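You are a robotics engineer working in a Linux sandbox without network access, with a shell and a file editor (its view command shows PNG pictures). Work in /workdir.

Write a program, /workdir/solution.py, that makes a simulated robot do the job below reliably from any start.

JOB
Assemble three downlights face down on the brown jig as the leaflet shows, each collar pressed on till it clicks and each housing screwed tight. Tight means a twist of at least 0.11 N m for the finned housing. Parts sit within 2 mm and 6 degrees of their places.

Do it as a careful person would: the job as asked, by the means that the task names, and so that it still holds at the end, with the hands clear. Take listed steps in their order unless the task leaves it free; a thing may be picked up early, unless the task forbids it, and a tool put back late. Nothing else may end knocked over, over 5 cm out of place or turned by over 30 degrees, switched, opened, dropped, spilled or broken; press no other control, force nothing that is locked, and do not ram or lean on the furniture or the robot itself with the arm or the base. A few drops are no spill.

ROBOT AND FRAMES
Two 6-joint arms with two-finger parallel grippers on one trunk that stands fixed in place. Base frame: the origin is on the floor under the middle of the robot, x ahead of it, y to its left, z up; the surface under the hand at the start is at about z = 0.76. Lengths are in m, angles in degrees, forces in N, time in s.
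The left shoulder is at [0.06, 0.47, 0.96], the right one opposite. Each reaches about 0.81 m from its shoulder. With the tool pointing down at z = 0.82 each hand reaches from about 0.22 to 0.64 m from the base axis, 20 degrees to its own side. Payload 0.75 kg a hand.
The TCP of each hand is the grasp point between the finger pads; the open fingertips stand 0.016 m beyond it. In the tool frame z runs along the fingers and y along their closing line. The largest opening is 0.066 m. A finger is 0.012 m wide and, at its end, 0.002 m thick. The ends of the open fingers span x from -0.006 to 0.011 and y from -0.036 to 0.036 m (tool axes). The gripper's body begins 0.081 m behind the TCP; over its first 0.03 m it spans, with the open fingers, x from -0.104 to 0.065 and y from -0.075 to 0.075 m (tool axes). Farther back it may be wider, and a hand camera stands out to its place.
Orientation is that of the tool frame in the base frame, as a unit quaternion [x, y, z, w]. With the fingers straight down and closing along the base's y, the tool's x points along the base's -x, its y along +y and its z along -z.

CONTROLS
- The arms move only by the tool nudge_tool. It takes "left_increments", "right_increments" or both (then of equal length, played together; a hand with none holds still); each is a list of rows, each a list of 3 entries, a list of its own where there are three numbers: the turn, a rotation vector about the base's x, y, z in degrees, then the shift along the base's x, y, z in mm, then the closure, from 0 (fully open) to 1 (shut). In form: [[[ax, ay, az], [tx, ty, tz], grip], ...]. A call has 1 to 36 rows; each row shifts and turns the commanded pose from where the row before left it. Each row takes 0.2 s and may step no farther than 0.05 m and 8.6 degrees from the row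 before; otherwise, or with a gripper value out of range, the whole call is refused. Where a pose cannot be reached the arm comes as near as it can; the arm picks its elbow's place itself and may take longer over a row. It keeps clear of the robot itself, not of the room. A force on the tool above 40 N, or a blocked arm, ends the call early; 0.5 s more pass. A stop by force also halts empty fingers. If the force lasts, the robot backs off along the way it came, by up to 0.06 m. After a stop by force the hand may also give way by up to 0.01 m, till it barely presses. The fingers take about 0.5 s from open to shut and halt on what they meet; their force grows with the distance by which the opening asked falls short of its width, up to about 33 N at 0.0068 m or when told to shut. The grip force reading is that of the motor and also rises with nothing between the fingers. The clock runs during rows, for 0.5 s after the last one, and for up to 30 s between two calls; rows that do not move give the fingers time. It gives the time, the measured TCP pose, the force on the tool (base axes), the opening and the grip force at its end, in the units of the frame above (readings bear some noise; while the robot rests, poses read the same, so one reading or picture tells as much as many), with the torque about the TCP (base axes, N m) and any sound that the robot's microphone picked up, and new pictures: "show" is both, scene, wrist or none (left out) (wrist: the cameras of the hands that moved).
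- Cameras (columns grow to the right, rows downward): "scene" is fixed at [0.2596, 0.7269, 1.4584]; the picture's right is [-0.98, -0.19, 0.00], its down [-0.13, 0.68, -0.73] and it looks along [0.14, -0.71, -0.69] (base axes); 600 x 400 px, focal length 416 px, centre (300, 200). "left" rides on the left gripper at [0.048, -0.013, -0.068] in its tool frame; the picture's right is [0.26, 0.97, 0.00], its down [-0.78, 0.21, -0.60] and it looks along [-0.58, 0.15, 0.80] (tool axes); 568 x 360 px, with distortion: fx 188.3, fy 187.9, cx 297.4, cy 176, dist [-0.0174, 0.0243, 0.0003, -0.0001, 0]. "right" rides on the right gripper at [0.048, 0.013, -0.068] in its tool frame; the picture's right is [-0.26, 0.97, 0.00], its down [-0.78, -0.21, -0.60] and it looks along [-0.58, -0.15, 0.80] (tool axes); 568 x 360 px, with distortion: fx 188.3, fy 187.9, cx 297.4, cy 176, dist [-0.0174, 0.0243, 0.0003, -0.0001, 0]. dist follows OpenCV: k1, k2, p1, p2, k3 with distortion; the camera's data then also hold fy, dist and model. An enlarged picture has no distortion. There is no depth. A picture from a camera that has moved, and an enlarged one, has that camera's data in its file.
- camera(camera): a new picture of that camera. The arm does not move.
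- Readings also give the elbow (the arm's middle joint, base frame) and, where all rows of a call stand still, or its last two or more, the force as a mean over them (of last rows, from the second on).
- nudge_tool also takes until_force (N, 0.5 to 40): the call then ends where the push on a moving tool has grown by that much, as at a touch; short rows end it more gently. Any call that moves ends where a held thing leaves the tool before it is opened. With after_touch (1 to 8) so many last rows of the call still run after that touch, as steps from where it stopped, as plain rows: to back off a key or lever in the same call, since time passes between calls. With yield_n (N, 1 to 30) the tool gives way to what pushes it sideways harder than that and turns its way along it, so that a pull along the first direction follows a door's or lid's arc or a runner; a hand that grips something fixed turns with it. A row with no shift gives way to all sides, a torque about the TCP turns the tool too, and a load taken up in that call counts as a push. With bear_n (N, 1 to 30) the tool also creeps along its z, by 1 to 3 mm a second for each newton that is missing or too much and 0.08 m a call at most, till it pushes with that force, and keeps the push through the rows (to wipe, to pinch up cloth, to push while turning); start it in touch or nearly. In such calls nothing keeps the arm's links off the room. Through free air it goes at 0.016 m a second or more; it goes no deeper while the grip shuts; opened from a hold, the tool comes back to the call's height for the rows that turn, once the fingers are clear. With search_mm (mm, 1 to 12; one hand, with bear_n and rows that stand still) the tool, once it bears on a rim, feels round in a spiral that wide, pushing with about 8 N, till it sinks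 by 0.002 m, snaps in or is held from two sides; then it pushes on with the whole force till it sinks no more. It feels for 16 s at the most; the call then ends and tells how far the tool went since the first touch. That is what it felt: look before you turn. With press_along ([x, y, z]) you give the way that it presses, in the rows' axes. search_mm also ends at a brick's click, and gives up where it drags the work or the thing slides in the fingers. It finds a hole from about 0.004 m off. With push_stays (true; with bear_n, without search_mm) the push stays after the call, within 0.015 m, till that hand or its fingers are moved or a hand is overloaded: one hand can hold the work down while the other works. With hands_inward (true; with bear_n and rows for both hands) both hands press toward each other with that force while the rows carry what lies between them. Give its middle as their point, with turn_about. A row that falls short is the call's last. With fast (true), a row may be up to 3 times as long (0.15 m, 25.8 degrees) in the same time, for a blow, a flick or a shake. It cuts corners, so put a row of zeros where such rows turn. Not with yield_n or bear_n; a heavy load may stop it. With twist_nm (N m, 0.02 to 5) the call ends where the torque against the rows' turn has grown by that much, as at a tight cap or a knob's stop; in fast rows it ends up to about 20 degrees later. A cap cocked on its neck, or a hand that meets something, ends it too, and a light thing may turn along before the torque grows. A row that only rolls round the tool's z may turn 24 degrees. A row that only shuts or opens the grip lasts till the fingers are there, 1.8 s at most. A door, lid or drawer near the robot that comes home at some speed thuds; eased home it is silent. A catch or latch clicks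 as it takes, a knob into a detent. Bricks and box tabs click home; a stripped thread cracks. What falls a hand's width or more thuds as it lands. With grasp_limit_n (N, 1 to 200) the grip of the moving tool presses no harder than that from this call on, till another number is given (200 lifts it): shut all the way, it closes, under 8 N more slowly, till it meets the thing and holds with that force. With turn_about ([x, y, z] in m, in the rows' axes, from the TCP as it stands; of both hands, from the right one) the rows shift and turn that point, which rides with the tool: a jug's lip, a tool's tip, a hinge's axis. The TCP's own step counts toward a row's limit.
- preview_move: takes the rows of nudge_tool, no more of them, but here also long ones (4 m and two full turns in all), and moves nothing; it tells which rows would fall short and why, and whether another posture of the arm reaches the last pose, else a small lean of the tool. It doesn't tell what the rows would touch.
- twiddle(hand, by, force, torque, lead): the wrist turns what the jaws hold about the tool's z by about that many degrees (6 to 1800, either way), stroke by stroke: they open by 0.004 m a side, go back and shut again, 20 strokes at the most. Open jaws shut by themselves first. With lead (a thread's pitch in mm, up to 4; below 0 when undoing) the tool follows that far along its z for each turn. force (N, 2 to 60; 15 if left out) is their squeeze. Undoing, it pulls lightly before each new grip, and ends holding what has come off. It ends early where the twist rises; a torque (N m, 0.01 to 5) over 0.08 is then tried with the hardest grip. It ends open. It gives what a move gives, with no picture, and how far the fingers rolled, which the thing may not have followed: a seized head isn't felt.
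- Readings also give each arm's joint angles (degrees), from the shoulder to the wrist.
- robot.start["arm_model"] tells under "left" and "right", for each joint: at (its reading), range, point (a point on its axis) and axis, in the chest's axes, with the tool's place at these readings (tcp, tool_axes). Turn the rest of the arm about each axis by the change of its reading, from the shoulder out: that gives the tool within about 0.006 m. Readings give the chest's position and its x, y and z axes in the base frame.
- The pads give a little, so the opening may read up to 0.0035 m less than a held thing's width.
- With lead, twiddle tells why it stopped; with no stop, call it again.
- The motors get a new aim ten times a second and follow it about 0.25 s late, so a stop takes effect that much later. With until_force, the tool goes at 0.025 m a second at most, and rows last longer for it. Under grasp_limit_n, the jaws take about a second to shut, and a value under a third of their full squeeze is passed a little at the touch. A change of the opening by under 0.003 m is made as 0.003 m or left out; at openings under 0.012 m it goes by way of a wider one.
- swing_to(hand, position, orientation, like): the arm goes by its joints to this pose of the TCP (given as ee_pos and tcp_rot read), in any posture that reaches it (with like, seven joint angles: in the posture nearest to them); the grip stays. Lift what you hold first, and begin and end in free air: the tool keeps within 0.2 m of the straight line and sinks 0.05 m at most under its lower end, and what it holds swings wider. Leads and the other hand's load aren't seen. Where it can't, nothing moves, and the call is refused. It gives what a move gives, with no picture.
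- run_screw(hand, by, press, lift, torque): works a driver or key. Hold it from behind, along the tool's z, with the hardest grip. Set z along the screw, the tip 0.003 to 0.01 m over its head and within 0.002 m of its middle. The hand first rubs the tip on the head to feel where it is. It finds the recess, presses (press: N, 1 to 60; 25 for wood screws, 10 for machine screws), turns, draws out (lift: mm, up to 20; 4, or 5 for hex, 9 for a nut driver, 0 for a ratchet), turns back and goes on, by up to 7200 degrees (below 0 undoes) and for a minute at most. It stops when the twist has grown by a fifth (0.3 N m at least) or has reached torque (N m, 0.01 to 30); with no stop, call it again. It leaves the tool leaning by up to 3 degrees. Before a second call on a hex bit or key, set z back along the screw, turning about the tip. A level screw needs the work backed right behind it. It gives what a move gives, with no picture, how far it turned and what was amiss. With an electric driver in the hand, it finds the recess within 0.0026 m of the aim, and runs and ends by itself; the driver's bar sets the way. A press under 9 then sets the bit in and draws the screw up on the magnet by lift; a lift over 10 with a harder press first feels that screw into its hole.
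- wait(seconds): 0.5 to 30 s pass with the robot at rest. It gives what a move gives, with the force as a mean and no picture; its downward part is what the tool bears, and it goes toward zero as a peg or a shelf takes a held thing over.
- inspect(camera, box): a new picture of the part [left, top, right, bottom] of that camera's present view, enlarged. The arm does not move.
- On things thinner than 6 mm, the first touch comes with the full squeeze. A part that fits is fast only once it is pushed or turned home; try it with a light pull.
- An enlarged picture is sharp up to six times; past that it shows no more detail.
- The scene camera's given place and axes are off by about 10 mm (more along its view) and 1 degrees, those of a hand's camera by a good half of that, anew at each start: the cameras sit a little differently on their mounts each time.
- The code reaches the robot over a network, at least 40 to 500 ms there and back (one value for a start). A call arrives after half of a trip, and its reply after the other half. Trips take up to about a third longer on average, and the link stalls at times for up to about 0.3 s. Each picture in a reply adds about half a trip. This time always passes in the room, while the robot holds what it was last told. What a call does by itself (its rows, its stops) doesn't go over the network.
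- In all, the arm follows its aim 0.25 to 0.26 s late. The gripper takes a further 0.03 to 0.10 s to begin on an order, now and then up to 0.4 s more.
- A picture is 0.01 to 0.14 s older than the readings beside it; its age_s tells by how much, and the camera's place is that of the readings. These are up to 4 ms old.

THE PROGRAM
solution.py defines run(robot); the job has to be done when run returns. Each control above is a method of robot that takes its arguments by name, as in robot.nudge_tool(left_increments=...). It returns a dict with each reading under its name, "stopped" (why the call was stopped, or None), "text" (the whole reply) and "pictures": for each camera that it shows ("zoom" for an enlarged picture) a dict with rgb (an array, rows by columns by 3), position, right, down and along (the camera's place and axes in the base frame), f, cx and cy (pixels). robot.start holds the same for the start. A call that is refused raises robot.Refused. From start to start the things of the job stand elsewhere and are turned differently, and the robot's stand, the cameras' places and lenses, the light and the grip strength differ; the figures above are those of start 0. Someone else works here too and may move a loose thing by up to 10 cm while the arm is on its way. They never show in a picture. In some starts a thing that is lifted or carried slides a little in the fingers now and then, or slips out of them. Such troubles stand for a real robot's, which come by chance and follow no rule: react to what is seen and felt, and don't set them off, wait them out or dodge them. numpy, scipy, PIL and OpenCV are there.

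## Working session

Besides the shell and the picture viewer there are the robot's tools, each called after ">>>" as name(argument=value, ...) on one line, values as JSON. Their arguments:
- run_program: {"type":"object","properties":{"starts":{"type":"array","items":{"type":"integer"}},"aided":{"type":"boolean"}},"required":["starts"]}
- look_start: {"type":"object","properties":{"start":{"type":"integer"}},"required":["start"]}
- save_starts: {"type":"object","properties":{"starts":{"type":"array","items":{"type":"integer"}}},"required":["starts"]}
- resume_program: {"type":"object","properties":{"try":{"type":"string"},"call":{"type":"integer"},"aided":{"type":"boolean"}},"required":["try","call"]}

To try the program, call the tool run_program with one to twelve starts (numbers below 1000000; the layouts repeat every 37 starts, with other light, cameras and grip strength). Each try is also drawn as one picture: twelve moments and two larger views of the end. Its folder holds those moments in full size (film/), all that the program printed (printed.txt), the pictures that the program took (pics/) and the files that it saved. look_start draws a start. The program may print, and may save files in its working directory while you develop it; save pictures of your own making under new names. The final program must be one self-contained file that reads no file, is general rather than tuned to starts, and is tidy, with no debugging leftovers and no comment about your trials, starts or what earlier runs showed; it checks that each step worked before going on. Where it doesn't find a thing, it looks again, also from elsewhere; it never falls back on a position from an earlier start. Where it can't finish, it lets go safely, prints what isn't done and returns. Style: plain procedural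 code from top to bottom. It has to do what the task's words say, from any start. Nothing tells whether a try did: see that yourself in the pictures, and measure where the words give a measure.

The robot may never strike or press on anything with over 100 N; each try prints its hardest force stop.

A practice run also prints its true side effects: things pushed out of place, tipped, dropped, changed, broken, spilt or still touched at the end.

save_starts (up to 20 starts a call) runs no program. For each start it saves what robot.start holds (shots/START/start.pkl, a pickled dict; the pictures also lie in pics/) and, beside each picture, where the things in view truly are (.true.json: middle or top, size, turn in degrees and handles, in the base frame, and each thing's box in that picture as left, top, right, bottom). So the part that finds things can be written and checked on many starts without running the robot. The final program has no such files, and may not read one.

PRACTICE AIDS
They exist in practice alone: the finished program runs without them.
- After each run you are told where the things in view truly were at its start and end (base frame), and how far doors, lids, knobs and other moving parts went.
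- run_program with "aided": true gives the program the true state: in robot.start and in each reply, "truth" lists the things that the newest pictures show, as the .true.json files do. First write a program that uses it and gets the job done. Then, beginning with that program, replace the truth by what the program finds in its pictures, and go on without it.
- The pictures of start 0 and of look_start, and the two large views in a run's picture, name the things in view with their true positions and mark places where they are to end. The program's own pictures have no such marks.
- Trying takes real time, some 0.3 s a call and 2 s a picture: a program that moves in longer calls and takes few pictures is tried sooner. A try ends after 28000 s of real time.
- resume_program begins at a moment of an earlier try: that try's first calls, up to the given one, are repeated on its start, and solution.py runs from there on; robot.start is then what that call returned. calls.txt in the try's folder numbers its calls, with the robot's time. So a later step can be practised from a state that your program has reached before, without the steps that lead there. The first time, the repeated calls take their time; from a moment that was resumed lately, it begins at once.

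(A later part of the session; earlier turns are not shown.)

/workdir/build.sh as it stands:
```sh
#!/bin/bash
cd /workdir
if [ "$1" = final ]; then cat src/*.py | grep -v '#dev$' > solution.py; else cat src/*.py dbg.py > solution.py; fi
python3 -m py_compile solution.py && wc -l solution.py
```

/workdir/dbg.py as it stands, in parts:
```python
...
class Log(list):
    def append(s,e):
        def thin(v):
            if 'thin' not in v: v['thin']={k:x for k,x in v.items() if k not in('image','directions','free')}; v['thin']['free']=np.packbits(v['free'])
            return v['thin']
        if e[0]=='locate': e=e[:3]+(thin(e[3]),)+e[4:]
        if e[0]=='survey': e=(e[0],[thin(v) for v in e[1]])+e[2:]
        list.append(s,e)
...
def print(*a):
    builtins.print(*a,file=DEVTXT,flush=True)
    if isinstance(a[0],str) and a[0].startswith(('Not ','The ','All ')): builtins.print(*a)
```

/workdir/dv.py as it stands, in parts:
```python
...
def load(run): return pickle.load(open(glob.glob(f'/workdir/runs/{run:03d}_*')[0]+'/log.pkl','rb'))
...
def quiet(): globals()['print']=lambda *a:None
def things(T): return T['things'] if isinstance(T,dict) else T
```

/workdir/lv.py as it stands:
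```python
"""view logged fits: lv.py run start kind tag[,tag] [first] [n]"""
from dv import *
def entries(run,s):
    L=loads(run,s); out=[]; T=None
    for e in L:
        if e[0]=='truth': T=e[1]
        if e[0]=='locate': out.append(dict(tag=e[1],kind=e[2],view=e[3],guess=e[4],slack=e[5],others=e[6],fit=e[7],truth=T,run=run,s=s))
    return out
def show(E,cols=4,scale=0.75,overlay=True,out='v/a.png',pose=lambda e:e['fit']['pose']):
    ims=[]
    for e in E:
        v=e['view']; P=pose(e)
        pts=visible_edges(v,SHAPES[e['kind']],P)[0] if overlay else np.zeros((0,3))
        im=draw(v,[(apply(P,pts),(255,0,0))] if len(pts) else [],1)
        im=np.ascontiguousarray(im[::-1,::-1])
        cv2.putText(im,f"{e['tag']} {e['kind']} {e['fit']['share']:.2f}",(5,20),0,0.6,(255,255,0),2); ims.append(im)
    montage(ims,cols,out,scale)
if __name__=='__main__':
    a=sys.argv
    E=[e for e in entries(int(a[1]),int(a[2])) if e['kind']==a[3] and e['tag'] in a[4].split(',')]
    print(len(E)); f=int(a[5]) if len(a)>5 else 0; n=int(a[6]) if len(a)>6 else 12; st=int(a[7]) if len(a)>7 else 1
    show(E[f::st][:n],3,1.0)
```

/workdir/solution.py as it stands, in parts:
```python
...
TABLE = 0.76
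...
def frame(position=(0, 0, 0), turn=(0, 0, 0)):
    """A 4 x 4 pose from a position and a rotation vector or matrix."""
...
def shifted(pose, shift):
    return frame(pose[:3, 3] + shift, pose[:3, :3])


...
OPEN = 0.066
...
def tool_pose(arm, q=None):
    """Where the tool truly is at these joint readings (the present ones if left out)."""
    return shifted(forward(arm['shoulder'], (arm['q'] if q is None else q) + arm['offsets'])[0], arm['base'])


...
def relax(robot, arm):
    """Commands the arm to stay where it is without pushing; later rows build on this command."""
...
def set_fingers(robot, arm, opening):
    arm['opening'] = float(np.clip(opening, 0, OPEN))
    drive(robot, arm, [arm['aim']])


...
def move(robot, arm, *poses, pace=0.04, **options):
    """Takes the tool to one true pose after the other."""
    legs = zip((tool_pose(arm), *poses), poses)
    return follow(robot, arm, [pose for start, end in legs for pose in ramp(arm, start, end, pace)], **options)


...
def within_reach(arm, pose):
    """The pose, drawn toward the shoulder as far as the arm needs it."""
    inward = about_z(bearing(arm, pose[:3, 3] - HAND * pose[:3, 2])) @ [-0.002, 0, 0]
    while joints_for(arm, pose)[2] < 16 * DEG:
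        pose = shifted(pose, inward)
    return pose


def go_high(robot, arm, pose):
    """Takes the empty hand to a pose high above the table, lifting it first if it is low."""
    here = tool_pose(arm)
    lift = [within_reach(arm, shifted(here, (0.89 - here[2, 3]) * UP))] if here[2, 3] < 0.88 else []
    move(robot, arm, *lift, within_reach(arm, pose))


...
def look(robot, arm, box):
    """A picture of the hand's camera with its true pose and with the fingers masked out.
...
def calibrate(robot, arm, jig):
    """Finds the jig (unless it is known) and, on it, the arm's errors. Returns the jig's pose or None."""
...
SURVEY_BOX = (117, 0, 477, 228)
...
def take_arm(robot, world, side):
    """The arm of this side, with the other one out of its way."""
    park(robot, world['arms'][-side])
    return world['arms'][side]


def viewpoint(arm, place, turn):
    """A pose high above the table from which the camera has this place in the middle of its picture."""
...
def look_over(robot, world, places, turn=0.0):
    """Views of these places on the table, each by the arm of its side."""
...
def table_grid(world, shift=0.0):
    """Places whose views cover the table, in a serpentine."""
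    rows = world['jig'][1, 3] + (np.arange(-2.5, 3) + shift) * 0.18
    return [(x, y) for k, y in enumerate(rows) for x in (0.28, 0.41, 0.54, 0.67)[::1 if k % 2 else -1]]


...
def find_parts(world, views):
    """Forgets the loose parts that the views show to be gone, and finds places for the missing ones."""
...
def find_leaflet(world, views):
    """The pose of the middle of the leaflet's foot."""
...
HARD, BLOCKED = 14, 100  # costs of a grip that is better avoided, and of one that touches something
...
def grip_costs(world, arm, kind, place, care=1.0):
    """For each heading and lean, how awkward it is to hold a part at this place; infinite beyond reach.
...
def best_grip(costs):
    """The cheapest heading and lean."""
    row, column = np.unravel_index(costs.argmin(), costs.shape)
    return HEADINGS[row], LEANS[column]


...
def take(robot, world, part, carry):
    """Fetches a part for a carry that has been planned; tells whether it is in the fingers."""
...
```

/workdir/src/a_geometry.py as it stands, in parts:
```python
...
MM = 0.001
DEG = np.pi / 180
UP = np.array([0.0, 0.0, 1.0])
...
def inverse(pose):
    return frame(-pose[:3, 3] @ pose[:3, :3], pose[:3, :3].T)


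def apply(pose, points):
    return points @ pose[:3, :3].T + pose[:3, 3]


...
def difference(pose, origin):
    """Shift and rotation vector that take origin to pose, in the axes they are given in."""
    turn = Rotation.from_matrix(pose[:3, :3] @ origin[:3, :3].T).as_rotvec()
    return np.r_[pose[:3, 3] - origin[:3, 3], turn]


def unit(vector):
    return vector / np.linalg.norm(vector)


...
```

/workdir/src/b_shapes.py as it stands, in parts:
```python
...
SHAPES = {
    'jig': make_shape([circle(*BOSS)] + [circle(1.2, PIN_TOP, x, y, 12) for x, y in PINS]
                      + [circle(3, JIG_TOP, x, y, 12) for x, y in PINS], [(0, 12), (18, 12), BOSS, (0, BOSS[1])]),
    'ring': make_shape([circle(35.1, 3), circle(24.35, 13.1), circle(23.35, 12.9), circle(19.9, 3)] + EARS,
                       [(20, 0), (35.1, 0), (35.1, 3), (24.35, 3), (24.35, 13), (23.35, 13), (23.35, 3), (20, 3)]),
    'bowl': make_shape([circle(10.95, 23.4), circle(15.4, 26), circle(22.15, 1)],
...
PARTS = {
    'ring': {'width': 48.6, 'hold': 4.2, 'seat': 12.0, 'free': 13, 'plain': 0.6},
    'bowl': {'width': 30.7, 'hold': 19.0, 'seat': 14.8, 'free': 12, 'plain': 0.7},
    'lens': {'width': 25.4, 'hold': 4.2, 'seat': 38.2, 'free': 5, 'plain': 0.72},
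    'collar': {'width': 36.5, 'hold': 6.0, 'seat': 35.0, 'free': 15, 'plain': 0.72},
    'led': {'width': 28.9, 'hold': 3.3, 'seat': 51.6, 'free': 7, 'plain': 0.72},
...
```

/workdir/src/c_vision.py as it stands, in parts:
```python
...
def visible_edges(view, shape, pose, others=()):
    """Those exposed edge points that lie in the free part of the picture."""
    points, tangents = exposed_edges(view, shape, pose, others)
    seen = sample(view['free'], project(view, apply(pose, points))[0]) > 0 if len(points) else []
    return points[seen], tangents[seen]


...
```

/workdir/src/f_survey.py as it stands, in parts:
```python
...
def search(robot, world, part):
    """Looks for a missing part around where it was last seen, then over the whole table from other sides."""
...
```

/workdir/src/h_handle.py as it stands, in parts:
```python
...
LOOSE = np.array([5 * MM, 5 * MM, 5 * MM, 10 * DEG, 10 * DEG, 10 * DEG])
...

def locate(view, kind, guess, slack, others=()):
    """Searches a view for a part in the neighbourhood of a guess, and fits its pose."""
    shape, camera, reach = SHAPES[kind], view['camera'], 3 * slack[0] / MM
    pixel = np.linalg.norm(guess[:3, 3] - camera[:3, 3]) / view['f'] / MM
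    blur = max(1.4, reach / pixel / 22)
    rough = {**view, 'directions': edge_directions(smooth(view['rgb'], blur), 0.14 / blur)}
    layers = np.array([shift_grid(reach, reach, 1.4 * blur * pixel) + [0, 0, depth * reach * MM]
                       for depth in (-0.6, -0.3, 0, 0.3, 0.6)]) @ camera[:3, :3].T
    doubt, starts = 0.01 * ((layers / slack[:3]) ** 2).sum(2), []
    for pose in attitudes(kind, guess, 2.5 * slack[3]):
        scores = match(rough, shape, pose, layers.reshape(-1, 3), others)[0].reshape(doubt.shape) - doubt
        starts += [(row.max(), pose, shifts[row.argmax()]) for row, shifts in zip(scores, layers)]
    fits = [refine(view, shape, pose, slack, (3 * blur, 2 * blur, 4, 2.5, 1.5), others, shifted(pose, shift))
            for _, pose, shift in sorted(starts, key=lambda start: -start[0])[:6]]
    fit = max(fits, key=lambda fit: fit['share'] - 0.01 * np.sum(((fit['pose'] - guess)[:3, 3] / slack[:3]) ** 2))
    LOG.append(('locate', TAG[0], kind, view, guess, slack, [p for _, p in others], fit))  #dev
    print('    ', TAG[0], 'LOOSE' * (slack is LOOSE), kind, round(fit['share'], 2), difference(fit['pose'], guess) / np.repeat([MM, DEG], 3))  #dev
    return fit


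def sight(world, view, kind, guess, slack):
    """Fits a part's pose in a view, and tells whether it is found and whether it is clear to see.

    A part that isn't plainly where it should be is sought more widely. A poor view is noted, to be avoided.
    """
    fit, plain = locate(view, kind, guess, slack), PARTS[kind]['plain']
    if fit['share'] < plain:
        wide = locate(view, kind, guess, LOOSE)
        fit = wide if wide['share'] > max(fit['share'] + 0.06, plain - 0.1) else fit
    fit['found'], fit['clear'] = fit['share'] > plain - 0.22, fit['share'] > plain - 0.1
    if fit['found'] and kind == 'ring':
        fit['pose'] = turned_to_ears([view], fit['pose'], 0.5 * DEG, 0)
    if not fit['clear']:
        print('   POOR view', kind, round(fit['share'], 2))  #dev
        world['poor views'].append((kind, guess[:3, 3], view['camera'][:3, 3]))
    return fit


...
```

```bash
cd /workdir && cat > k3.py <<'EOF'
from lv import *
quiet()
E=[e for e in entries(39,40) if e['kind']=='lens']
import builtins
# last sequence
idx=[i for i,e in enumerate(E) if e['tag']=='fetch']
builtins.print(idx,len(E))
S=E[idx[4]:]
seen=[];out=[]
for e in S:
    if out and out[-1]['view'] is e['view']: 
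        out[-1]=e if e['fit']['share']>max(out[-1]['fit']['share']+0.06,0.62) else out[-1]
    else: out.append(e)
builtins.print(len(out))
show(out[:12],3,1.0)
EOF
python3 k3.py
```

```text
[0, 1, 7, 8, 13, 14, 30, 31, 32] 38
16
```

View /workdir/v/a.png

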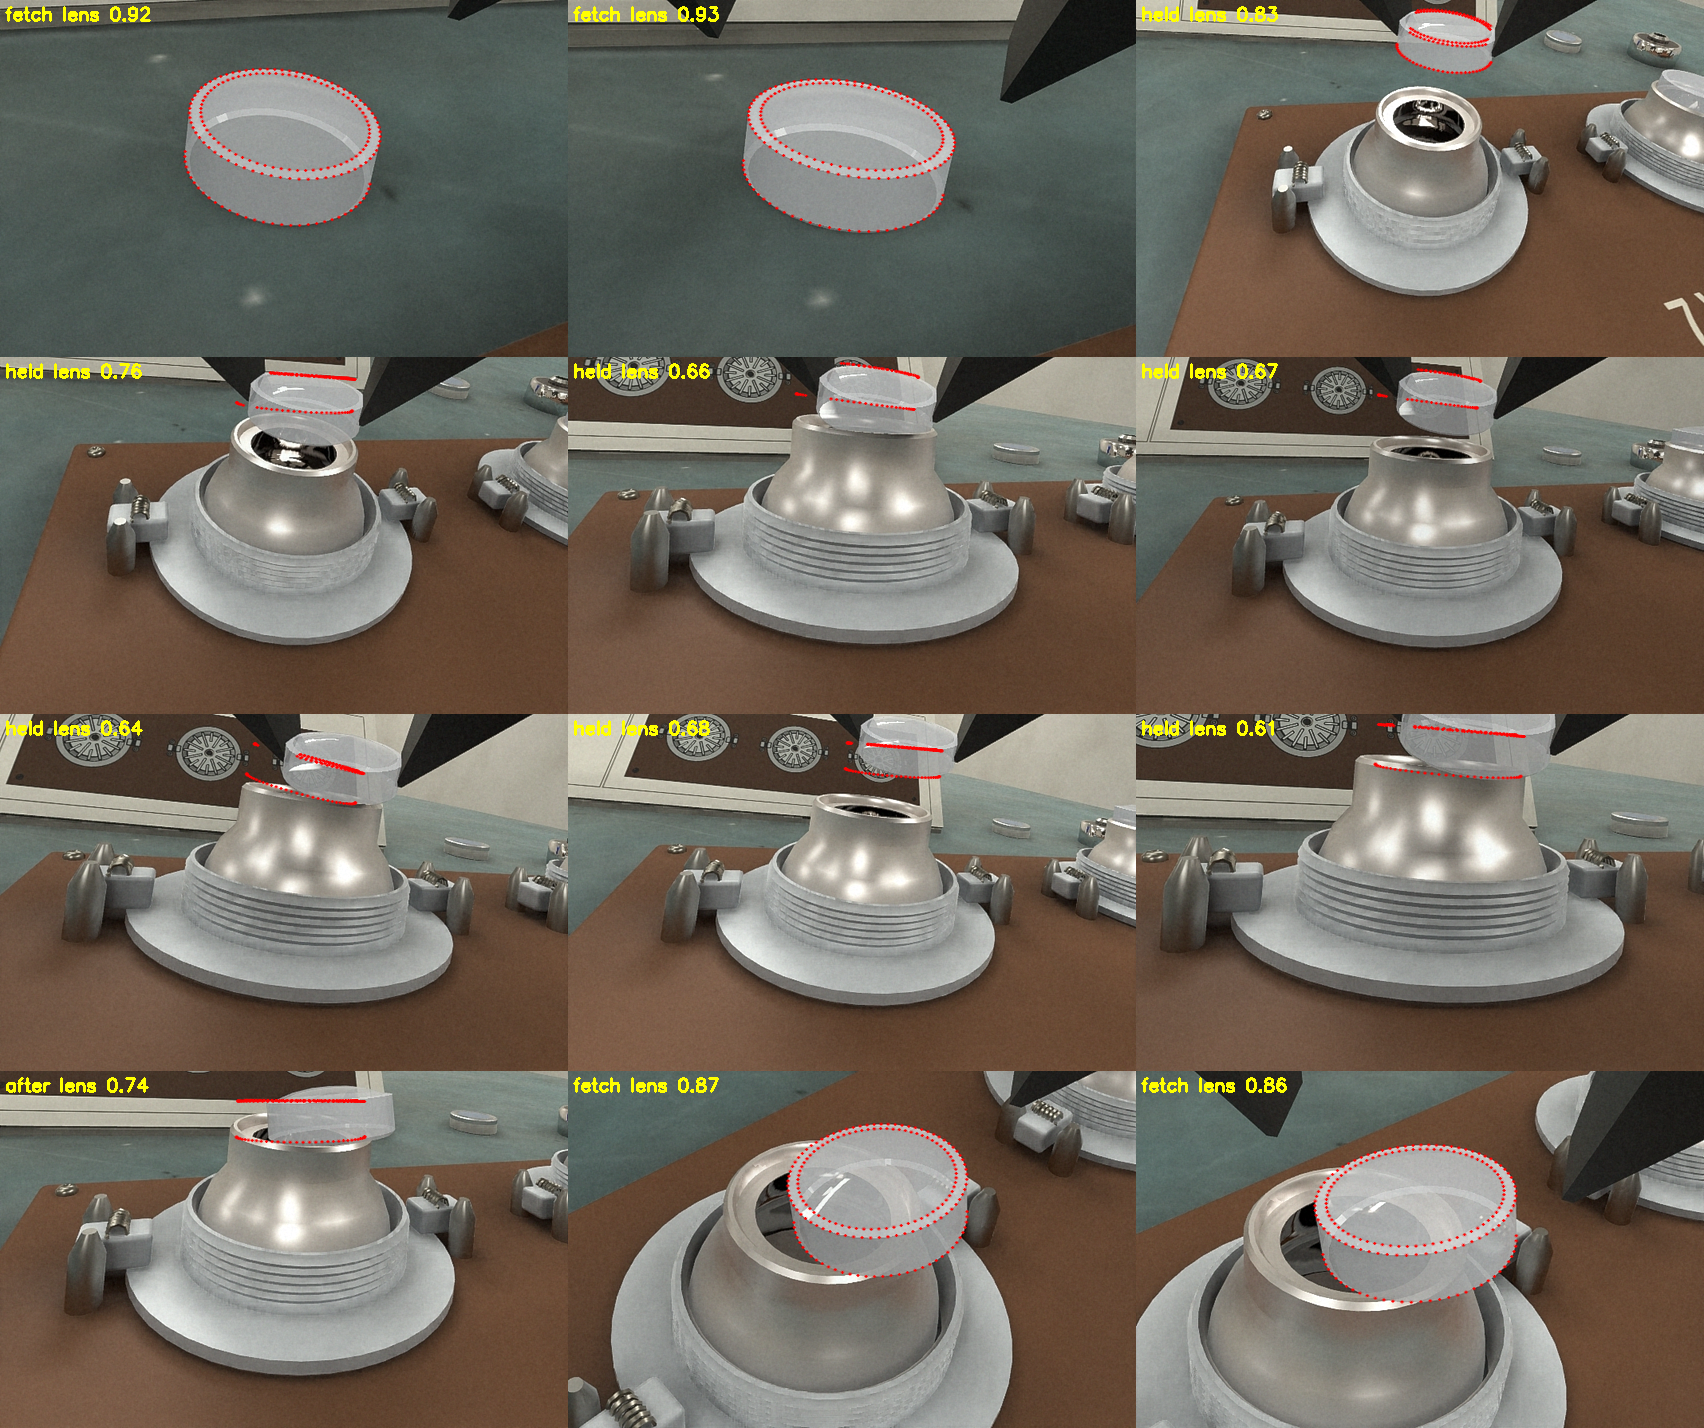

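```bash
cd /workdir && ls runs | awk -F_ '{print $1}' | uniq -c | tail -8; du -sh runs; cat > k4.py <<'EOF'
from lv import *
quiet()
import builtins
cases=[]
for d in sorted(glob.glob('runs/03[4-9]_*')+glob.glob('runs/04*')):
    run,s=int(d[5:8]),int(d.split('start')[1])
    try: E=entries(run,s)
    except Exception as x: builtins.print(d,type(x)); continue
    for a,b in zip(E,E[1:]):
        if b['slack'][0]==0.005 and b['view'] is a['view']:
            cases.append((a,b))
pickle.dump(cases,open('cases.pkl','wb'))
builtins.print(len(cases))
EOF
python3 k4.py; cat > k5.py <<'EOF'
from lv import *
quiet()
import builtins
NAME={'lens':'lens','led':'module','collar':'collar','bowl':'bowl','ring':'ring','housing':'housing'}
def tr(e):
    p=e['guess'][:3,3]
    T=[t for t in things(e['truth']) if NAME[e['kind']] in t['name']]
    if not T: return None
    t=min(T,key=lambda t:np.linalg.norm(np.array(t['centre'])-p))
    return t if np.linalg.norm(np.array(t['centre'])-p)<0.06 else None
if __name__=='__main__':
  for i,(a,b) in enumerate(pickle.load(open('cases.pkl','rb'))):
    n=[len(visible_edges(a['view'],SHAPES[a['kind']],P)[0]) for P in (a['guess'],a['fit']['pose'],b['fit']['pose'])]
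    t=tr(a); tilt=lambda P:np.degrees(np.arccos(min(1,P[2,2])))
    acc=b['fit']['share']>max(a['fit']['share']+0.06,PARTS[a['kind']]['plain']-0.1)
    d=difference(b['fit']['pose'],a['guess'])/np.repeat([MM,DEG],3)
    builtins.print(i,a['run'],a['s'],a['tag'],a['kind'],f"{a['fit']['share']:.2f} {b['fit']['share']:.2f}",n,'ACC' if acc else '-',d[:3].round(0),f"tilt {tilt(a['fit']['pose']):.0f} {tilt(b['fit']['pose']):.0f} true",t and t['tilt'])
EOF
python3 k5.py
```

```text
      4 032
      1 033
      4 034
      4 035
      6 036
      6 037
      6 038
      6 039
6.8G	runs
runs/036_start1 <class 'FileNotFoundError'>
runs/036_start9 <class 'FileNotFoundError'>
66
0 34 10 fetch ring 0.16 0.18 [334, 331, 294] - [-2. -1.  0.] tilt 0 23 true 0
1 34 10 after lens 0.72 0.58 [176, 175, 162] - [-1. -2.  4.] tilt 0 17 true 0
2 34 10 held led 0.71 0.72 [163, 153, 153] - [1. 1. 3.] tilt 1 1 true 1
3 34 13 fetch ring 0.13 0.13 [324, 321, 282] - [ 0.  1. -1.] tilt 0 24 true None
4 34 3 fetch ring 0.09 0.10 [333, 336, 305] - [ 3. -5.  2.] tilt 0 25 true None
5 34 3 held ring 0.41 0.76 [250, 258, 234] ACC [-0. -1. -0.] tilt 1 8 true 8
6 34 3 held ring 0.51 0.49 [235, 245, 226] - [ 0. -2.  0.] tilt 2 7 true 5
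7 34 3 held ring 0.46 0.72 [244, 242, 225] ACC [0. 2. 1.] tilt 1 5 true 5
8 34 3 after lens 0.71 0.66 [177, 177, 172] - [-5. -2.  6.] tilt 0 13 true 0
9 34 7 held lens 0.69 0.69 [127, 127, 121] - [-2.  1.  3.] tilt 1 6 true 0
10 34 7 after lens 0.71 0.67 [176, 176, 159] - [-2. -2.  6.] tilt 0 19 true 0
11 35 0 held ring 0.60 0.60 [264, 267, 267] - [ 0.  0. -0.] tilt 0 0 true 0
12 35 0 held ring 0.60 0.59 [271, 270, 270] - [ 0. -0.  0.] tilt 0 0 true 0
13 35 0 after lens 0.60 0.51 [175, 175, 160] - [-2. -1.  3.] tilt 0 19 true 0
14 35 0 fetch collar 0.68 0.68 [214, 214, 214] - [ 0. -0.  1.] tilt 0 0 true 0
15 35 17 after lens 0.70 0.53 [176, 176, 156] - [ 0.  3. -3.] tilt 0 19 true 0
16 35 5 after lens 0.67 0.57 [175, 175, 173] - [ 0. -0.  1.] tilt 0 12 true 0
17 35 6 after lens 0.68 0.51 [176, 176, 178] - [-3. -3. -1.] tilt 1 20 true 0
18 36 11 fetch led 0.71 0.73 [176, 176, 176] - [-0.  0. -1.] tilt 0 0 true 0
19 36 2 fetch ring 0.11 0.11 [336, 336, 298] - [6. 1. 1.] tilt 0 23 true None
20 36 2 after lens 0.71 0.56 [176, 176, 175] - [-0.  0.  2.] tilt 0 5 true 0
21 36 4 after lens 0.66 0.57 [175, 174, 167] - [-0. -0.  2.] tilt 0 15 true 0
22 37 12 held ring 0.60 0.58 [239, 241, 241] - [ 0. -0. -0.] tilt 0 0 true 0
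23 37 12 after lens 0.71 0.71 [175, 175, 175] - [-0.  1. -0.] tilt 1 1 true 0
24 37 14 after lens 0.69 0.52 [176, 175, 178] - [-2. -3. -2.] tilt 1 17 true 0
25 37 15 held lens 0.62 0.80 [131, 134, 131] ACC [ 1. -1.  1.] tilt 2 8 true 7
26 37 15 after lens 0.63 0.55 [175, 175, 144] - [-2. -1.  6.] tilt 0 21 true 0
27 37 16 after bowl 0.68 0.71 [179, 179, 180] - [ 1. -0. -1.] tilt 1 1 true 0
28 37 16 held lens 0.70 0.47 [130, 128, 123] - [-1.  1.  3.] tilt 0 7 true 0
29 37 16 held lens 0.64 0.58 [132, 128, 118] - [ 1.  0. -1.] tilt 1 17 true 0
30 37 16 after lens 0.38 0.37 [175, 174, 159] - [ 3. -0.  2.] tilt 1 18 true 0
31 37 16 fetch lens 0.59 0.50 [174, 174, 174] - [-1. -1.  4.] tilt 0 8 true 0
32 37 16 fetch lens 0.62 0.49 [174, 174, 158] - [ 1. -0.  1.] tilt 0 15 true 0
33 37 16 held lens 0.68 0.58 [131, 130, 125] - [-2.  0.  2.] tilt 0 4 true 1
34 37 16 held lens 0.55 0.55 [127, 127, 120] - [-2. -0.  4.] tilt 1 3 true 0
35 37 16 after lens 0.48 0.46 [174, 174, 175] - [-2. -1.  1.] tilt 1 11 true 0
36 37 16 fetch lens 0.65 0.48 [174, 175, 161] - [0. 1. 1.] tilt 0 12 true 0
37 37 16 fetch lens 0.61 0.40 [174, 174, 158] - [3. 0. 1.] tilt 0 19 true 0
38 37 16 held lens 0.47 0.47 [128, 129, 117] - [-0. -0.  4.] tilt 0 14 true 0
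39 37 16 held lens 0.56 0.53 [129, 126, 129] - [ 0.  0. -0.] tilt 1 1 true 0
40 37 16 after lens 0.33 0.40 [174, 174, 157] - [-1.  2. -0.] tilt 0 24 true 0
41 37 9 after lens 0.58 0.56 [176, 176, 166] - [-3. -2.  6.] tilt 0 22 true 0
42 38 16 after bowl 0.68 0.69 [179, 179, 179] - [ 1. -0. -1.] tilt 0 1 true 0
43 38 16 held lens 0.65 0.61 [133, 132, 124] - [-2.  1.  3.] tilt 1 6 true 0
44 38 16 after lens 0.61 0.52 [174, 174, 158] - [2. 1. 1.] tilt 1 16 true 0
45 38 16 after lens 0.27 0.36 [177, 177, 166] - [-1. -2.  4.] tilt 0 24 true 0
46 38 16 after lens 0.58 0.59 [176, 176, 153] - [-2.  2.  4.] tilt 1 25 true 0
47 38 38 after bowl 0.65 0.66 [180, 180, 180] - [ 0. -0. -1.] tilt 1 0 true 0
48 38 38 after lens 0.71 0.52 [175, 176, 169] - [ 0. -1.  2.] tilt 0 21 true 0
49 38 38 fetch led 0.66 0.67 [176, 176, 176] - [ 1. -1. -2.] tilt 0 1 true 0
50 38 53 after lens 0.66 0.49 [176, 176, 163] - [1. 1. 0.] tilt 0 17 true 0
51 39 37 after lens 0.71 0.71 [176, 176, 176] - [ 1.  0. -0.] tilt 0 1 true 0
52 39 37 fetch collar 0.68 0.68 [215, 215, 215] - [-0. -0.  0.] tilt 0 0 true 0
53 39 39 held lens 0.72 0.71 [131, 131, 131] - [0. 0. 0.] tilt 0 0 true 0
54 39 40 after lens 0.67 0.51 [175, 175, 168] - [0. 0. 0.] tilt 1 21 true 0
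55 39 40 held lens 0.61 0.76 [131, 134, 128] ACC [-0.  3.  3.] tilt 0 18 true 0
56 39 40 held lens 0.50 0.66 [128, 126, 70] ACC [ 2.  2. -1.] tilt 1 5 true 17
57 39 40 held lens 0.67 0.65 [68, 69, 66] - [-0. -0. -1.] tilt 4 5 true 17
58 39 40 held lens 0.52 0.64 [69, 69, 125] ACC [ 5.  3. -6.] tilt 1 8 true 20
59 39 40 held lens 0.60 0.68 [117, 124, 149] ACC [-3. -5. -3.] tilt 7 3 true 20
60 39 40 held lens 0.61 0.57 [152, 142, 149] - [-0.  1.  0.] tilt 0 2 true 21
61 39 40 after lens 0.30 0.74 [179, 179, 179] ACC [-6.  3.  2.] tilt 2 11 true 11
62 39 40 fetch lens 0.42 0.87 [178, 178, 179] ACC [-1. -6.  1.] tilt 11 11 true 11
63 39 40 held lens 0.45 0.85 [134, 125, 123] ACC [1. 1. 2.] tilt 2 13 true 13
64 39 41 held housing 0.76 0.91 [166, 164, 171] ACC [ 0.  0. -5.] tilt 1 1 true 1
65 39 43 held housing 0.38 0.92 [170, 165, 173] ACC [-1. -1. -8.] tilt 1 0 true 1
```

```bash
cd /workdir && cat > k6.py <<'EOF'
from lv import *
quiet()
import builtins,collections
R=collections.defaultdict(list)
for d in sorted(glob.glob('runs/03[4-9]_*')+glob.glob('runs/04*')):
    run,s=int(d[5:8]),int(d.split('start')[1])
    try: E=entries(run,s)
    except Exception as x: continue
    for e in E:
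        if e['slack'][0]==0.005 or e['tag']=='base' or (s==40 and e['kind']=='lens'): continue
        P=e['fit']['pose']; eye=apply(inverse(P),e['view']['camera'][:3,3])-SHAPES[e['kind']]['top']*UP
        R[(e['kind'],e['tag'])].append((np.degrees(np.arcsin(unit(eye)[2])),e['fit']['share']))
for k in sorted(R):
    a=np.array(R[k]); o=np.argsort(a[:,0])
    builtins.print(k,len(a),np.percentile(a[:,0],[0,5,50]).round(0),[f'{x:.0f}:{y:.2f}' for x,y in a[o[:6]]])
EOF
python3 k6.py; rm -rf runs/02[0-9]_*/log.pkl runs/03[0-3]_*/log.pkl; du -sh runs; df -h . | tail -1
```

```text
('bowl', 'after') 90 [41. 44. 59.] ['41:0.83', '43:0.83', '43:0.81', '44:0.84', '44:0.82', '45:0.85']
('bowl', 'fetch') 264 [36. 46. 62.] ['36:0.93', '40:0.95', '40:0.94', '41:0.93', '41:0.95', '41:0.94']
('bowl', 'held') 316 [28. 36. 55.] ['28:0.88', '31:0.81', '31:0.88', '31:0.88', '34:0.89', '34:0.84']
('collar', 'after') 87 [41. 50. 60.] ['41:0.92', '43:0.89', '48:0.82', '48:0.86', '50:0.86', '50:0.85']
('collar', 'fetch') 226 [29. 47. 61.] ['29:0.94', '35:0.86', '38:0.86', '40:0.96', '42:0.79', '42:0.73']
('collar', 'held') 297 [12. 33. 51.] ['12:0.88', '22:0.89', '28:0.82', '28:0.91', '28:0.90', '30:0.80']
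('housing', 'after') 261 [26. 39. 59.] ['26:0.94', '29:0.97', '33:0.95', '34:0.97', '35:0.94', '35:0.96']
('housing', 'fetch') 254 [28. 41. 60.] ['28:0.97', '31:0.98', '32:0.96', '32:0.97', '33:0.97', '33:0.98']
('housing', 'held') 298 [ 9. 27. 46.] ['9:0.96', '16:0.96', '16:0.95', '18:0.96', '18:0.98', '19:0.97']
('led', 'after') 87 [38. 44. 60.] ['38:0.92', '38:0.95', '40:0.96', '42:0.92', '44:0.83', '44:0.92']
('led', 'fetch') 204 [27. 41. 61.] ['27:0.82', '33:0.84', '35:0.84', '36:0.88', '36:0.88', '37:0.83']
('led', 'held') 278 [18. 33. 55.] ['18:0.71', '27:0.83', '27:0.86', '28:0.88', '28:0.88', '28:0.92']
('lens', 'after') 92 [41. 45. 62.] ['41:0.79', '42:0.84', '42:0.79', '44:0.87', '45:0.79', '46:0.81']
('lens', 'fetch') 200 [26. 38. 62.] ['26:0.79', '27:0.91', '29:0.81', '31:0.90', '35:0.92', '36:0.91']
('lens', 'held') 297 [20. 32. 56.] ['20:0.83', '21:0.84', '22:0.84', '22:0.90', '30:0.89', '30:0.85']
('ring', 'after') 90 [39. 46. 61.] ['39:0.84', '43:0.85', '45:0.76', '45:0.85', '46:0.79', '46:0.80']
('ring', 'fetch') 270 [40. 48. 62.] ['40:0.86', '41:0.79', '42:0.82', '43:0.80', '44:0.79', '45:0.84']
('ring', 'held') 325 [28. 36. 54.] ['28:0.77', '33:0.75', '33:0.78', '33:0.71', '34:0.71', '34:0.71']
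5.7G	runs
/dev/vda        252G  8.0G   74G  10% /
```

```bash
cd /workdir && grep -l 'left the tool' runs/*/dev.txt runs/*/printed.txt runs/*/calls.txt 2>/dev/null; grep -h -B4 -A3 'left the tool' runs/03[2-8]*/dev.txt | cut -c1-200; ls runs/039_start41; grep -n 'left the tool' -B3 -A2 runs/039_start41/calls.txt | cut -c1-400
```

```text
runs/034_start13/dev.txt
runs/039_start37/dev.txt
runs/039_start41/dev.txt
runs/032_start13/printed.txt
housing [ 0.43 -0.46  0.76] right 2.4 [-30.  40.  15.] None t=877.0 call=491 cpu=103
     fetch  housing 0.98 [-0.16  0.54 -0.08 -0.05 -0.13  1.55]
     fetch  housing 0.97 [ 0.04  0.09  0.23 -0.03 -0.04  0.02]
   width 0.0533 [-0.78 -0.35 -0.79 -0.26 -0.11  0.21]
   STOPPED stopped in row 6 (right hand): the held thing left the tool; the commanded pose is now the measured one
The part is LOST housing 0.0425 [ 0.43 -0.46  0.89] t=895.6 call=500 cpu=104
found housing 0.66 [ 0.43 -0.47  0.76]
housing [ 0.43 -0.47  0.76] right 2.4 [-30.  40.  15.] None t=909.1 call=511 cpu=105
calls.txt
dev.txt
film
film.png
log.pkl
pics
printed.txt
solution.py
```

```bash
cd /workdir && cat > k7.py <<'EOF'
import re,glob,numpy as np,collections
R=collections.defaultdict(list)
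for f in sorted(glob.glob('runs/03[4-9]*/dev.txt')+glob.glob('runs/04*/dev.txt')):
    L=open(f).read().split('\n')
    for i,l in enumerate(L):
        if l.startswith('   width'):
            j=i+1
            if j<len(L) and 'held' in L[j] and 'STOP' not in L[j]:
                if 'LOOSE' in L[j+1]: j+=1
                m=re.search(r'(\w+) (\S+) \[(.*)\]',L[j]); v=np.array(m[3].split(),float)
                R[m[1]].append((np.linalg.norm(v[:3]),np.linalg.norm(v[3:5]),v,f.split('/')[1]))
for k,v in R.items():
    print(k,len(v),np.percentile([x[0] for x in v],[50,90,100]).round(1),np.percentile([x[1] for x in v],[50,90,100]).round(1))
    for x in sorted(v,key=lambda x:-x[0])[:(9 if k=='housing' else 3)]: print('   ',x[2].round(1),x[3])
EOF
python3 k7.py
```

```text
housing 128 [0.4 0.8 7.8] [0.2 0.4 0.8]
    [-1.  -1.2 -7.6 -0.5  0.3  5.2] 039_start43
    [ 0.3  0.4 -5.3  0.7 -0.4 -1.1] 039_start41
    [-0.1  0.5 -1.6  0.2 -0.  -2.1] 034_start10
    [ 1.1  0.5  0.4  0.2 -0.3 -0.3] 039_start43
    [-0.3  1.  -0.4  0.1  0.1 -0. ] 037_start14
    [ 0.6  0.2 -0.7 -0.1 -0.1  2.7] 038_start19
    [ 0.9  0.4  0.1 -0.1  0.  -0.1] 039_start37
    [-0.3 -0.9 -0.  -0.   0.   0.1] 034_start13
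    [ 0.1 -0.2 -0.8  0.2  0.  -0. ] 038_start38
ring 146 [0.5 0.9 3.2] [0.2 0.4 0.7]
    [-0.6 -0.1 -3.1 -0.7  0.1  1.4] 034_start13
    [ 0.2  1.2 -1.3  0.   0.  -0.1] 038_start44
    [-0.1 -1.1  0.4 -0.5  0.2 -0.2] 035_start5
bowl 136 [0.6 1.3 5.2] [0.2 0.5 2.4]
    [-0.2  0.6 -5.2  0.2  0.6  0. ] 038_start53
    [ 2.2  1.5  0.7  0.1 -0.3 -0. ] 034_start3
    [-0.2 -0.5 -2.4 -0.4  0.3  0. ] 034_start13
lens 107 [0.6 1.2 3.2] [ 0.2  1.8 13.1]
    [-0.8  1.3  2.8  6.8  1.4  0.2] 037_start16
    [-0.1  0.3 -2.2 -0.2 -0.   0. ] 039_start43
    [ 0.6  0.8  1.9 12.4 -4.  -0.5] 039_start40
collar 118 [0.7 1.2 1.8] [0.4 1.1 2.2]
    [0.9 0.8 1.3 1.7 0.4 0. ] 035_start0
    [-0.1 -0.1 -1.5  1.7 -1.4  0. ] 037_start9
    [ 0.1 -0.8  1.2 -0.9 -1.3  0. ] 036_start11
led 105 [0.6 1.  3.5] [0.2 0.5 2.6]
    [-0.1 -0.1 -3.5  0.7 -1.5 -0. ] 034_start13
    [ 1.   1.2  2.6  0.5 -0.6 -0.2] 034_start10
    [ 0.6  0.4 -2.3 -1.4  2.3 -0. ] 039_start37
```

```bash
cd /workdir && python3 - <<'EOF'
p='src/h_handle.py'; s=open(p).read()
s=s.replace('''def locate(view, kind, guess, slack, others=()):''','''def is_edge_on(view, shape, pose):
    """Whether the eye is so nearly level with a part's top that any straight edge would bear out its rims."""
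    return unit(apply(inverse(pose), view['camera'][:3, 3]) - shape['top'] * UP)[2] < np.sin(13 * DEG)


def locate(view, kind, guess, slack, others=()):''')
s=s.replace('''        starts += [(row.max(), pose, shifts[row.argmax()]) for row, shifts in zip(scores, layers)]
''','''        scores -= 0.3 * is_edge_on(view, shape, pose)
        starts += [(row.max(), pose, shifts[row.argmax()]) for row, shifts in zip(scores, layers)]
''')
s=s.replace('''        fit = wide if wide['share'] > max(fit['share'] + 0.06, plain - 0.1) else fit
''','''        if wide['share'] > max(fit['share'] + 0.12, plain - 0.06) and not is_edge_on(view, SHAPES[kind], wide['pose']):
            fit = wide
''')
open(p,'w').write(s)
EOF
cat > k8.py <<'EOF'
from k5 import *
for i,(a,b) in enumerate(pickle.load(open('cases.pkl','rb'))):
    if i not in (5,6,7,25,55,56,57,58,59,60,61,62,63,64,65): continue
    v=fat(a['view']); w=locate(v,a['kind'],a['guess'],LOOSE); t=tr(a); tilt=lambda P:np.degrees(np.arccos(min(1,P[2,2])))
    acc=w['share']>max(a['fit']['share']+0.12,PARTS[a['kind']]['plain']-0.06) and not is_edge_on(v,SHAPES[a['kind']],w['pose'])
    builtins.print(i,a['tag'],a['kind'],f"{a['fit']['share']:.2f} {w['share']:.2f}",acc,f"tilt {tilt(w['pose']):.0f} true",t['tilt'])
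EOF
python3 k8.py
```

```text
5 held ring 0.41 0.73 True tilt 8 true 8
6 held ring 0.51 0.57 False tilt 6 true 5
7 held ring 0.46 0.56 False tilt 6 true 5
25 held lens 0.62 0.80 True tilt 8 true 7
55 held lens 0.61 0.55 False tilt 2 true 0
56 held lens 0.50 0.74 True tilt 18 true 17
57 held lens 0.67 0.84 True tilt 18 true 17
58 held lens 0.52 0.67 True tilt 20 true 20
59 held lens 0.60 0.57 False tilt 25 true 20
60 held lens 0.61 0.56 False tilt 19 true 21
61 after lens 0.30 0.49 False tilt 15 true 11
62 fetch lens 0.42 0.87 True tilt 11 true 11
63 held lens 0.45 0.85 True tilt 13 true 13
64 held housing 0.76 0.91 True tilt 1 true 1
65 held housing 0.38 0.92 True tilt 0 true 1
```

```bash
cd /workdir && cat > drop1.py <<'EOF'

def assemble(robot, world):
    arms = world['arms']
    for arm in arms.values():
        relax(robot, arm)
    for side in (1, -1):
        world['jig'] = calibrate(robot, take_arm(robot, world, side), world['jig'])
    views = look_over(robot, world, table_grid(world))
    world['leaflet'] = find_leaflet(world, views)
    find_parts(world, views)
    for rep in range(2):
      for n,part in enumerate(world['parts']):
        if part['pose'] is None: continue
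        for _ in range(2):
            if part['pose'] is None: break
            costs={s:grip_costs(world,a,part['kind'],part['pose'][:3,3]) for s,a in arms.items()}
            side=min(costs,key=lambda s:costs[s].min())
            if costs[side].min()>HARD: break
            h,l=best_grip(costs[side]); arm=arms[side]
            carry={'arm':arm,'heading':h,'end heading':h,'lean':l,'cost':0,'place':None}
            p0=part['pose']
            if not take(robot,world,part,carry): continue
            H=(0.03,0.05,0.07)[(n+rep)%3]
            move(robot,arm,within_reach(arm,shifted(tool_pose(arm),H*UP)),pace=0.03)
            arm['load']=None
            set_fingers(robot,arm,arm['width']+0.005)
            set_fingers(robot,arm,OPEN)
            go_high(robot,arm,viewpoint(arm,p0[:3,3],0))
            v=look(robot,arm,SURVEY_BOX)
            T=LAST['truth']; T=T['things'] if isinstance(T,dict) else T
            b=np.mean([a['base'] for a in arms.values()],0)
            name={'led':'module'}.get(part['kind'],part['kind'])
            T=[t for t in T if name in t['name']]
            if T:
                t=min(T,key=lambda t:np.linalg.norm((t['centre']+b-p0[:3,3])[:2]))
                print('DROP',part['kind'],H,round(l/DEG),'tilt',t['tilt'],'moved',round(np.linalg.norm((t['centre']+b-p0[:3,3])[:2])/MM))
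                if t['tilt']<5: part['pose']=frame(np.r_[(t['centre']+b)[:2],TABLE],p0[:3,:3])
            break
def report(world): pass
EOF
./build.sh && cat drop1.py >> solution.py
```

```text
1609 solution.py
```

>>> run_program(starts=[41,39], aided=true)

```text
start 41: the program ran to its end; ended at 806 s after 545 calls; force stops 0; side effects: none; picture: runs/040_start41/film.png
truly, at the start (base frame, m): trim ring middle [0.334, 0.187, 0.766], turned -79.0 degrees; small bowl middle [0.274, 0.279, 0.773], turned -99.0 degrees; led module middle [0.582, -0.058, 0.765], turned -96.0 degrees; trim ring middle [0.354, -0.053, 0.766], turned 70.0 degrees; small bowl middle [0.45, 0.215, 0.773], turned 48.0 degrees; led module middle [0.322, -0.402, 0.765], turned 86.0 degrees; trim ring middle [0.515, 0.119, 0.766], turned -92.0 degrees; small bowl middle [0.619, 0.331, 0.773], turned 116.0 degrees; spot lens middle [0.51, -0.365, 0.765], turned -138.0 degrees; led module middle [0.257, -0.073, 0.765], turned 112.0 degrees; small collar middle [0.259, -0.298, 0.771], turned 151.0 degrees; finned housing middle [0.349, -0.244, 0.791], turned 128.0 degrees; small collar middle [0.489, -0.442, 0.771], turned 167.0 degrees; finned housing middle [0.606, -0.442, 0.791], turned 43.0 degrees; small collar middle [0.629, -0.225, 0.771], turned -132.0 degrees; finned housing middle [0.29, -0.513, 0.791], turned -105.0 degrees
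truly, at the end (base frame, m): trim ring middle [0.331, 0.19, 0.766], turned -81.0 degrees; small bowl middle [0.276, 0.283, 0.773], turned -99.0 degrees; led module middle [0.582, -0.059, 0.765], turned -98.0 degrees; trim ring middle [0.352, -0.056, 0.766], turned 71.0 degrees; small bowl middle [0.442, 0.224, 0.773], turned 48.0 degrees; spot lens middle [0.557, -0.25, 0.765], turned -158.0 degrees; led module middle [0.319, -0.403, 0.765], turned 86.0 degrees; trim ring middle [0.516, 0.121, 0.766], turned -91.0 degrees; small bowl middle [0.613, 0.343, 0.773], turned 115.0 degrees; spot lens middle [0.509, -0.366, 0.765], turned -138.0 degrees; led module middle [0.256, -0.076, 0.765], turned 113.0 degrees; small collar middle [0.252, -0.294, 0.771], turned 149.0 degrees; finned housing middle [0.347, -0.246, 0.791], turned 129.0 degrees; small collar middle [0.487, -0.438, 0.771], turned 165.0 degrees; finned housing middle [0.601, -0.443, 0.791], turned 43.0 degrees; small collar middle [0.62, -0.223, 0.771], turned -133.0 degrees

start 39: the program ran to its end; ended at 816 s after 507 calls; force stops 0; side effects: none; picture: runs/040_start39/film.png
truly, at the start (base frame, m): trim ring middle [0.297, 0.233, 0.766], turned -108.0 degrees; small bowl middle [0.378, 0.369, 0.773], turned -54.0 degrees; led module middle [0.353, -0.142, 0.765], turned 145.0 degrees; trim ring middle [0.418, 0.269, 0.766], turned -97.0 degrees; small bowl middle [0.352, 0.452, 0.773], turned -126.0 degrees; led module middle [0.291, -0.459, 0.765], turned -120.0 degrees; trim ring middle [0.528, 0.239, 0.766], turned 177.0 degrees; small bowl middle [0.49, 0.441, 0.773], turned -81.0 degrees; spot lens middle [0.336, -0.07, 0.765], turned 12.0 degrees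; led module middle [0.311, 0.037, 0.765], turned -94.0 degrees; small collar middle [0.598, -0.306, 0.771], turned 112.0 degrees; finned housing middle [0.378, -0.314, 0.791], turned -1.0 degrees; small collar middle [0.353, -0.241, 0.771], turned 40.0 degrees; finned housing middle [0.51, -0.368, 0.791], turned -74.0 degrees; small collar middle [0.484, -0.271, 0.771], turned -20.0 degrees; finned housing middle [0.604, -0.223, 0.791], turned -166.0 degrees
truly, at the end (base frame, m): trim ring middle [0.299, 0.236, 0.766], turned -108.0 degrees; small bowl middle [0.376, 0.369, 0.773], turned -54.0 degrees; led module middle [0.353, -0.145, 0.765], turned 145.0 degrees; trim ring middle [0.417, 0.273, 0.766], turned -96.0 degrees; small bowl middle [0.342, 0.453, 0.773], turned -125.0 degrees; led module middle [0.291, -0.46, 0.765], turned -120.0 degrees; trim ring middle [0.527, 0.24, 0.766], turned 177.0 degrees; small bowl middle [0.478, 0.445, 0.773], turned -82.0 degrees; spot lens middle [0.334, -0.073, 0.765], turned 11.0 degrees; led module middle [0.311, 0.038, 0.765], turned -94.0 degrees; small collar middle [0.591, -0.303, 0.771], turned 113.0 degrees; finned housing middle [0.377, -0.316, 0.791], turned -1.0 degrees; small collar middle [0.352, -0.247, 0.771], turned 40.0 degrees; finned housing middle [0.508, -0.368, 0.791], turned -74.0 degrees; small collar middle [0.475, -0.268, 0.771], turned -19.0 degrees; finned housing middle [0.691, -0.254, 0.791], turned -166.0 degrees
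```

```bash
cd /workdir && ./build.sh; grep -h 'DROP\|HEARD' runs/040_*/dev.txt | sort | awk '{printf "%s | ", $0} NR%3==0{print ""}' | sed 's/DROP //g'
```

```text
1609 solution.py
bowl 0.03 0 tilt 0 moved 2 | bowl 0.03 0 tilt 0 moved 4 | bowl 0.03 0 tilt 0 moved 8 | 
bowl 0.03 0 tilt 0 moved 9 | bowl 0.05 0 tilt 0 moved 10 | bowl 0.05 0 tilt 0 moved 6 | 
bowl 0.05 0 tilt 0 moved 8 | bowl 0.05 8 tilt 0 moved 6 | bowl 0.07 0 tilt 0 moved 3 | 
bowl 0.07 0 tilt 0 moved 5 | bowl 0.07 0 tilt 0 moved 5 | bowl 0.07 8 tilt 0 moved 8 | 
collar 0.03 0 tilt 0 moved 2 | collar 0.03 0 tilt 0 moved 4 | collar 0.03 0 tilt 0 moved 6 | 
collar 0.03 15 tilt 0 moved 8 | collar 0.05 0 tilt 0 moved 3 | collar 0.05 0 tilt 0 moved 5 | 
collar 0.05 0 tilt 0 moved 6 | collar 0.05 15 tilt 0 moved 5 | collar 0.07 0 tilt 0 moved 2 | 
collar 0.07 0 tilt 0 moved 5 | collar 0.07 0 tilt 0 moved 7 | collar 0.07 0 tilt 0 moved 9 | 
housing 0.03 0 tilt 0 moved 1 | housing 0.03 0 tilt 0 moved 3 | housing 0.03 0 tilt 0 moved 4 | 
housing 0.05 0 tilt 0 moved 1 | housing 0.05 0 tilt 0 moved 4 | housing 0.05 0 tilt 0 moved 7 | 
housing 0.07 0 tilt 0 moved 1 | housing 0.07 0 tilt 0 moved 1 | housing 0.07 0 tilt 0 moved 3 | 
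housing 0.07 0 tilt 0 moved 8 | led 0.03 0 tilt 0 moved 1 | led 0.03 0 tilt 0 moved 1 | 
led 0.03 0 tilt 0 moved 3 | led 0.03 32 tilt 0 moved 5 | led 0.05 0 tilt 0 moved 0 | 
led 0.05 0 tilt 0 moved 3 | led 0.05 0 tilt 0 moved 6 | led 0.05 27 tilt 0 moved 1 | 
led 0.07 0 tilt 0 moved 1 | led 0.07 0 tilt 0 moved 1 | led 0.07 0 tilt 0 moved 4 | 
led 0.07 0 tilt 0 moved 6 | lens 0.03 0 tilt 0 moved 0 | lens 0.03 0 tilt 0 moved 3 | 
lens 0.03 0 tilt 0 moved 6 | lens 0.03 32 tilt 0 moved 2 | lens 0.05 0 tilt 0 moved 0 | 
lens 0.05 0 tilt 0 moved 1 | lens 0.05 0 tilt 0 moved 3 | lens 0.05 0 tilt 0 moved 7 | 
lens 0.07 0 tilt 0 moved 1 | lens 0.07 0 tilt 0 moved 2 | lens 0.07 0 tilt 0 moved 6 | 
lens 0.07 27 tilt 0 moved 3 | ring 0.03 0 tilt 0 moved 2 | ring 0.03 0 tilt 0 moved 3 | 
ring 0.03 0 tilt 0 moved 3 | ring 0.03 8 tilt 0 moved 4 | ring 0.05 0 tilt 0 moved 2 | 
ring 0.05 0 tilt 0 moved 4 | ring 0.05 0 tilt 0 moved 5 | ring 0.05 8 tilt 0 moved 1 | 
ring 0.07 0 tilt 0 moved 3 | ring 0.07 0 tilt 0 moved 3 | ring 0.07 0 tilt 0 moved 4 | 
ring 0.07 0 tilt 0 moved 5 | 
```

```bash
cd /workdir && ./build.sh && grep -c 'DROP' solution.py; grep -n 'is_edge_on' src/*.py; ls runs | tail -3
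```

```text
1609 solution.py
0
src/h_handle.py:27:def is_edge_on(view, shape, pose):
src/h_handle.py:43:        scores -= 0.3 * is_edge_on(view, shape, pose)
src/h_handle.py:61:        if wide['share'] > max(fit['share'] + 0.12, plain - 0.06) and not is_edge_on(view, SHAPES[kind], wide['pose']):
039_start43
040_start39
040_start41
```

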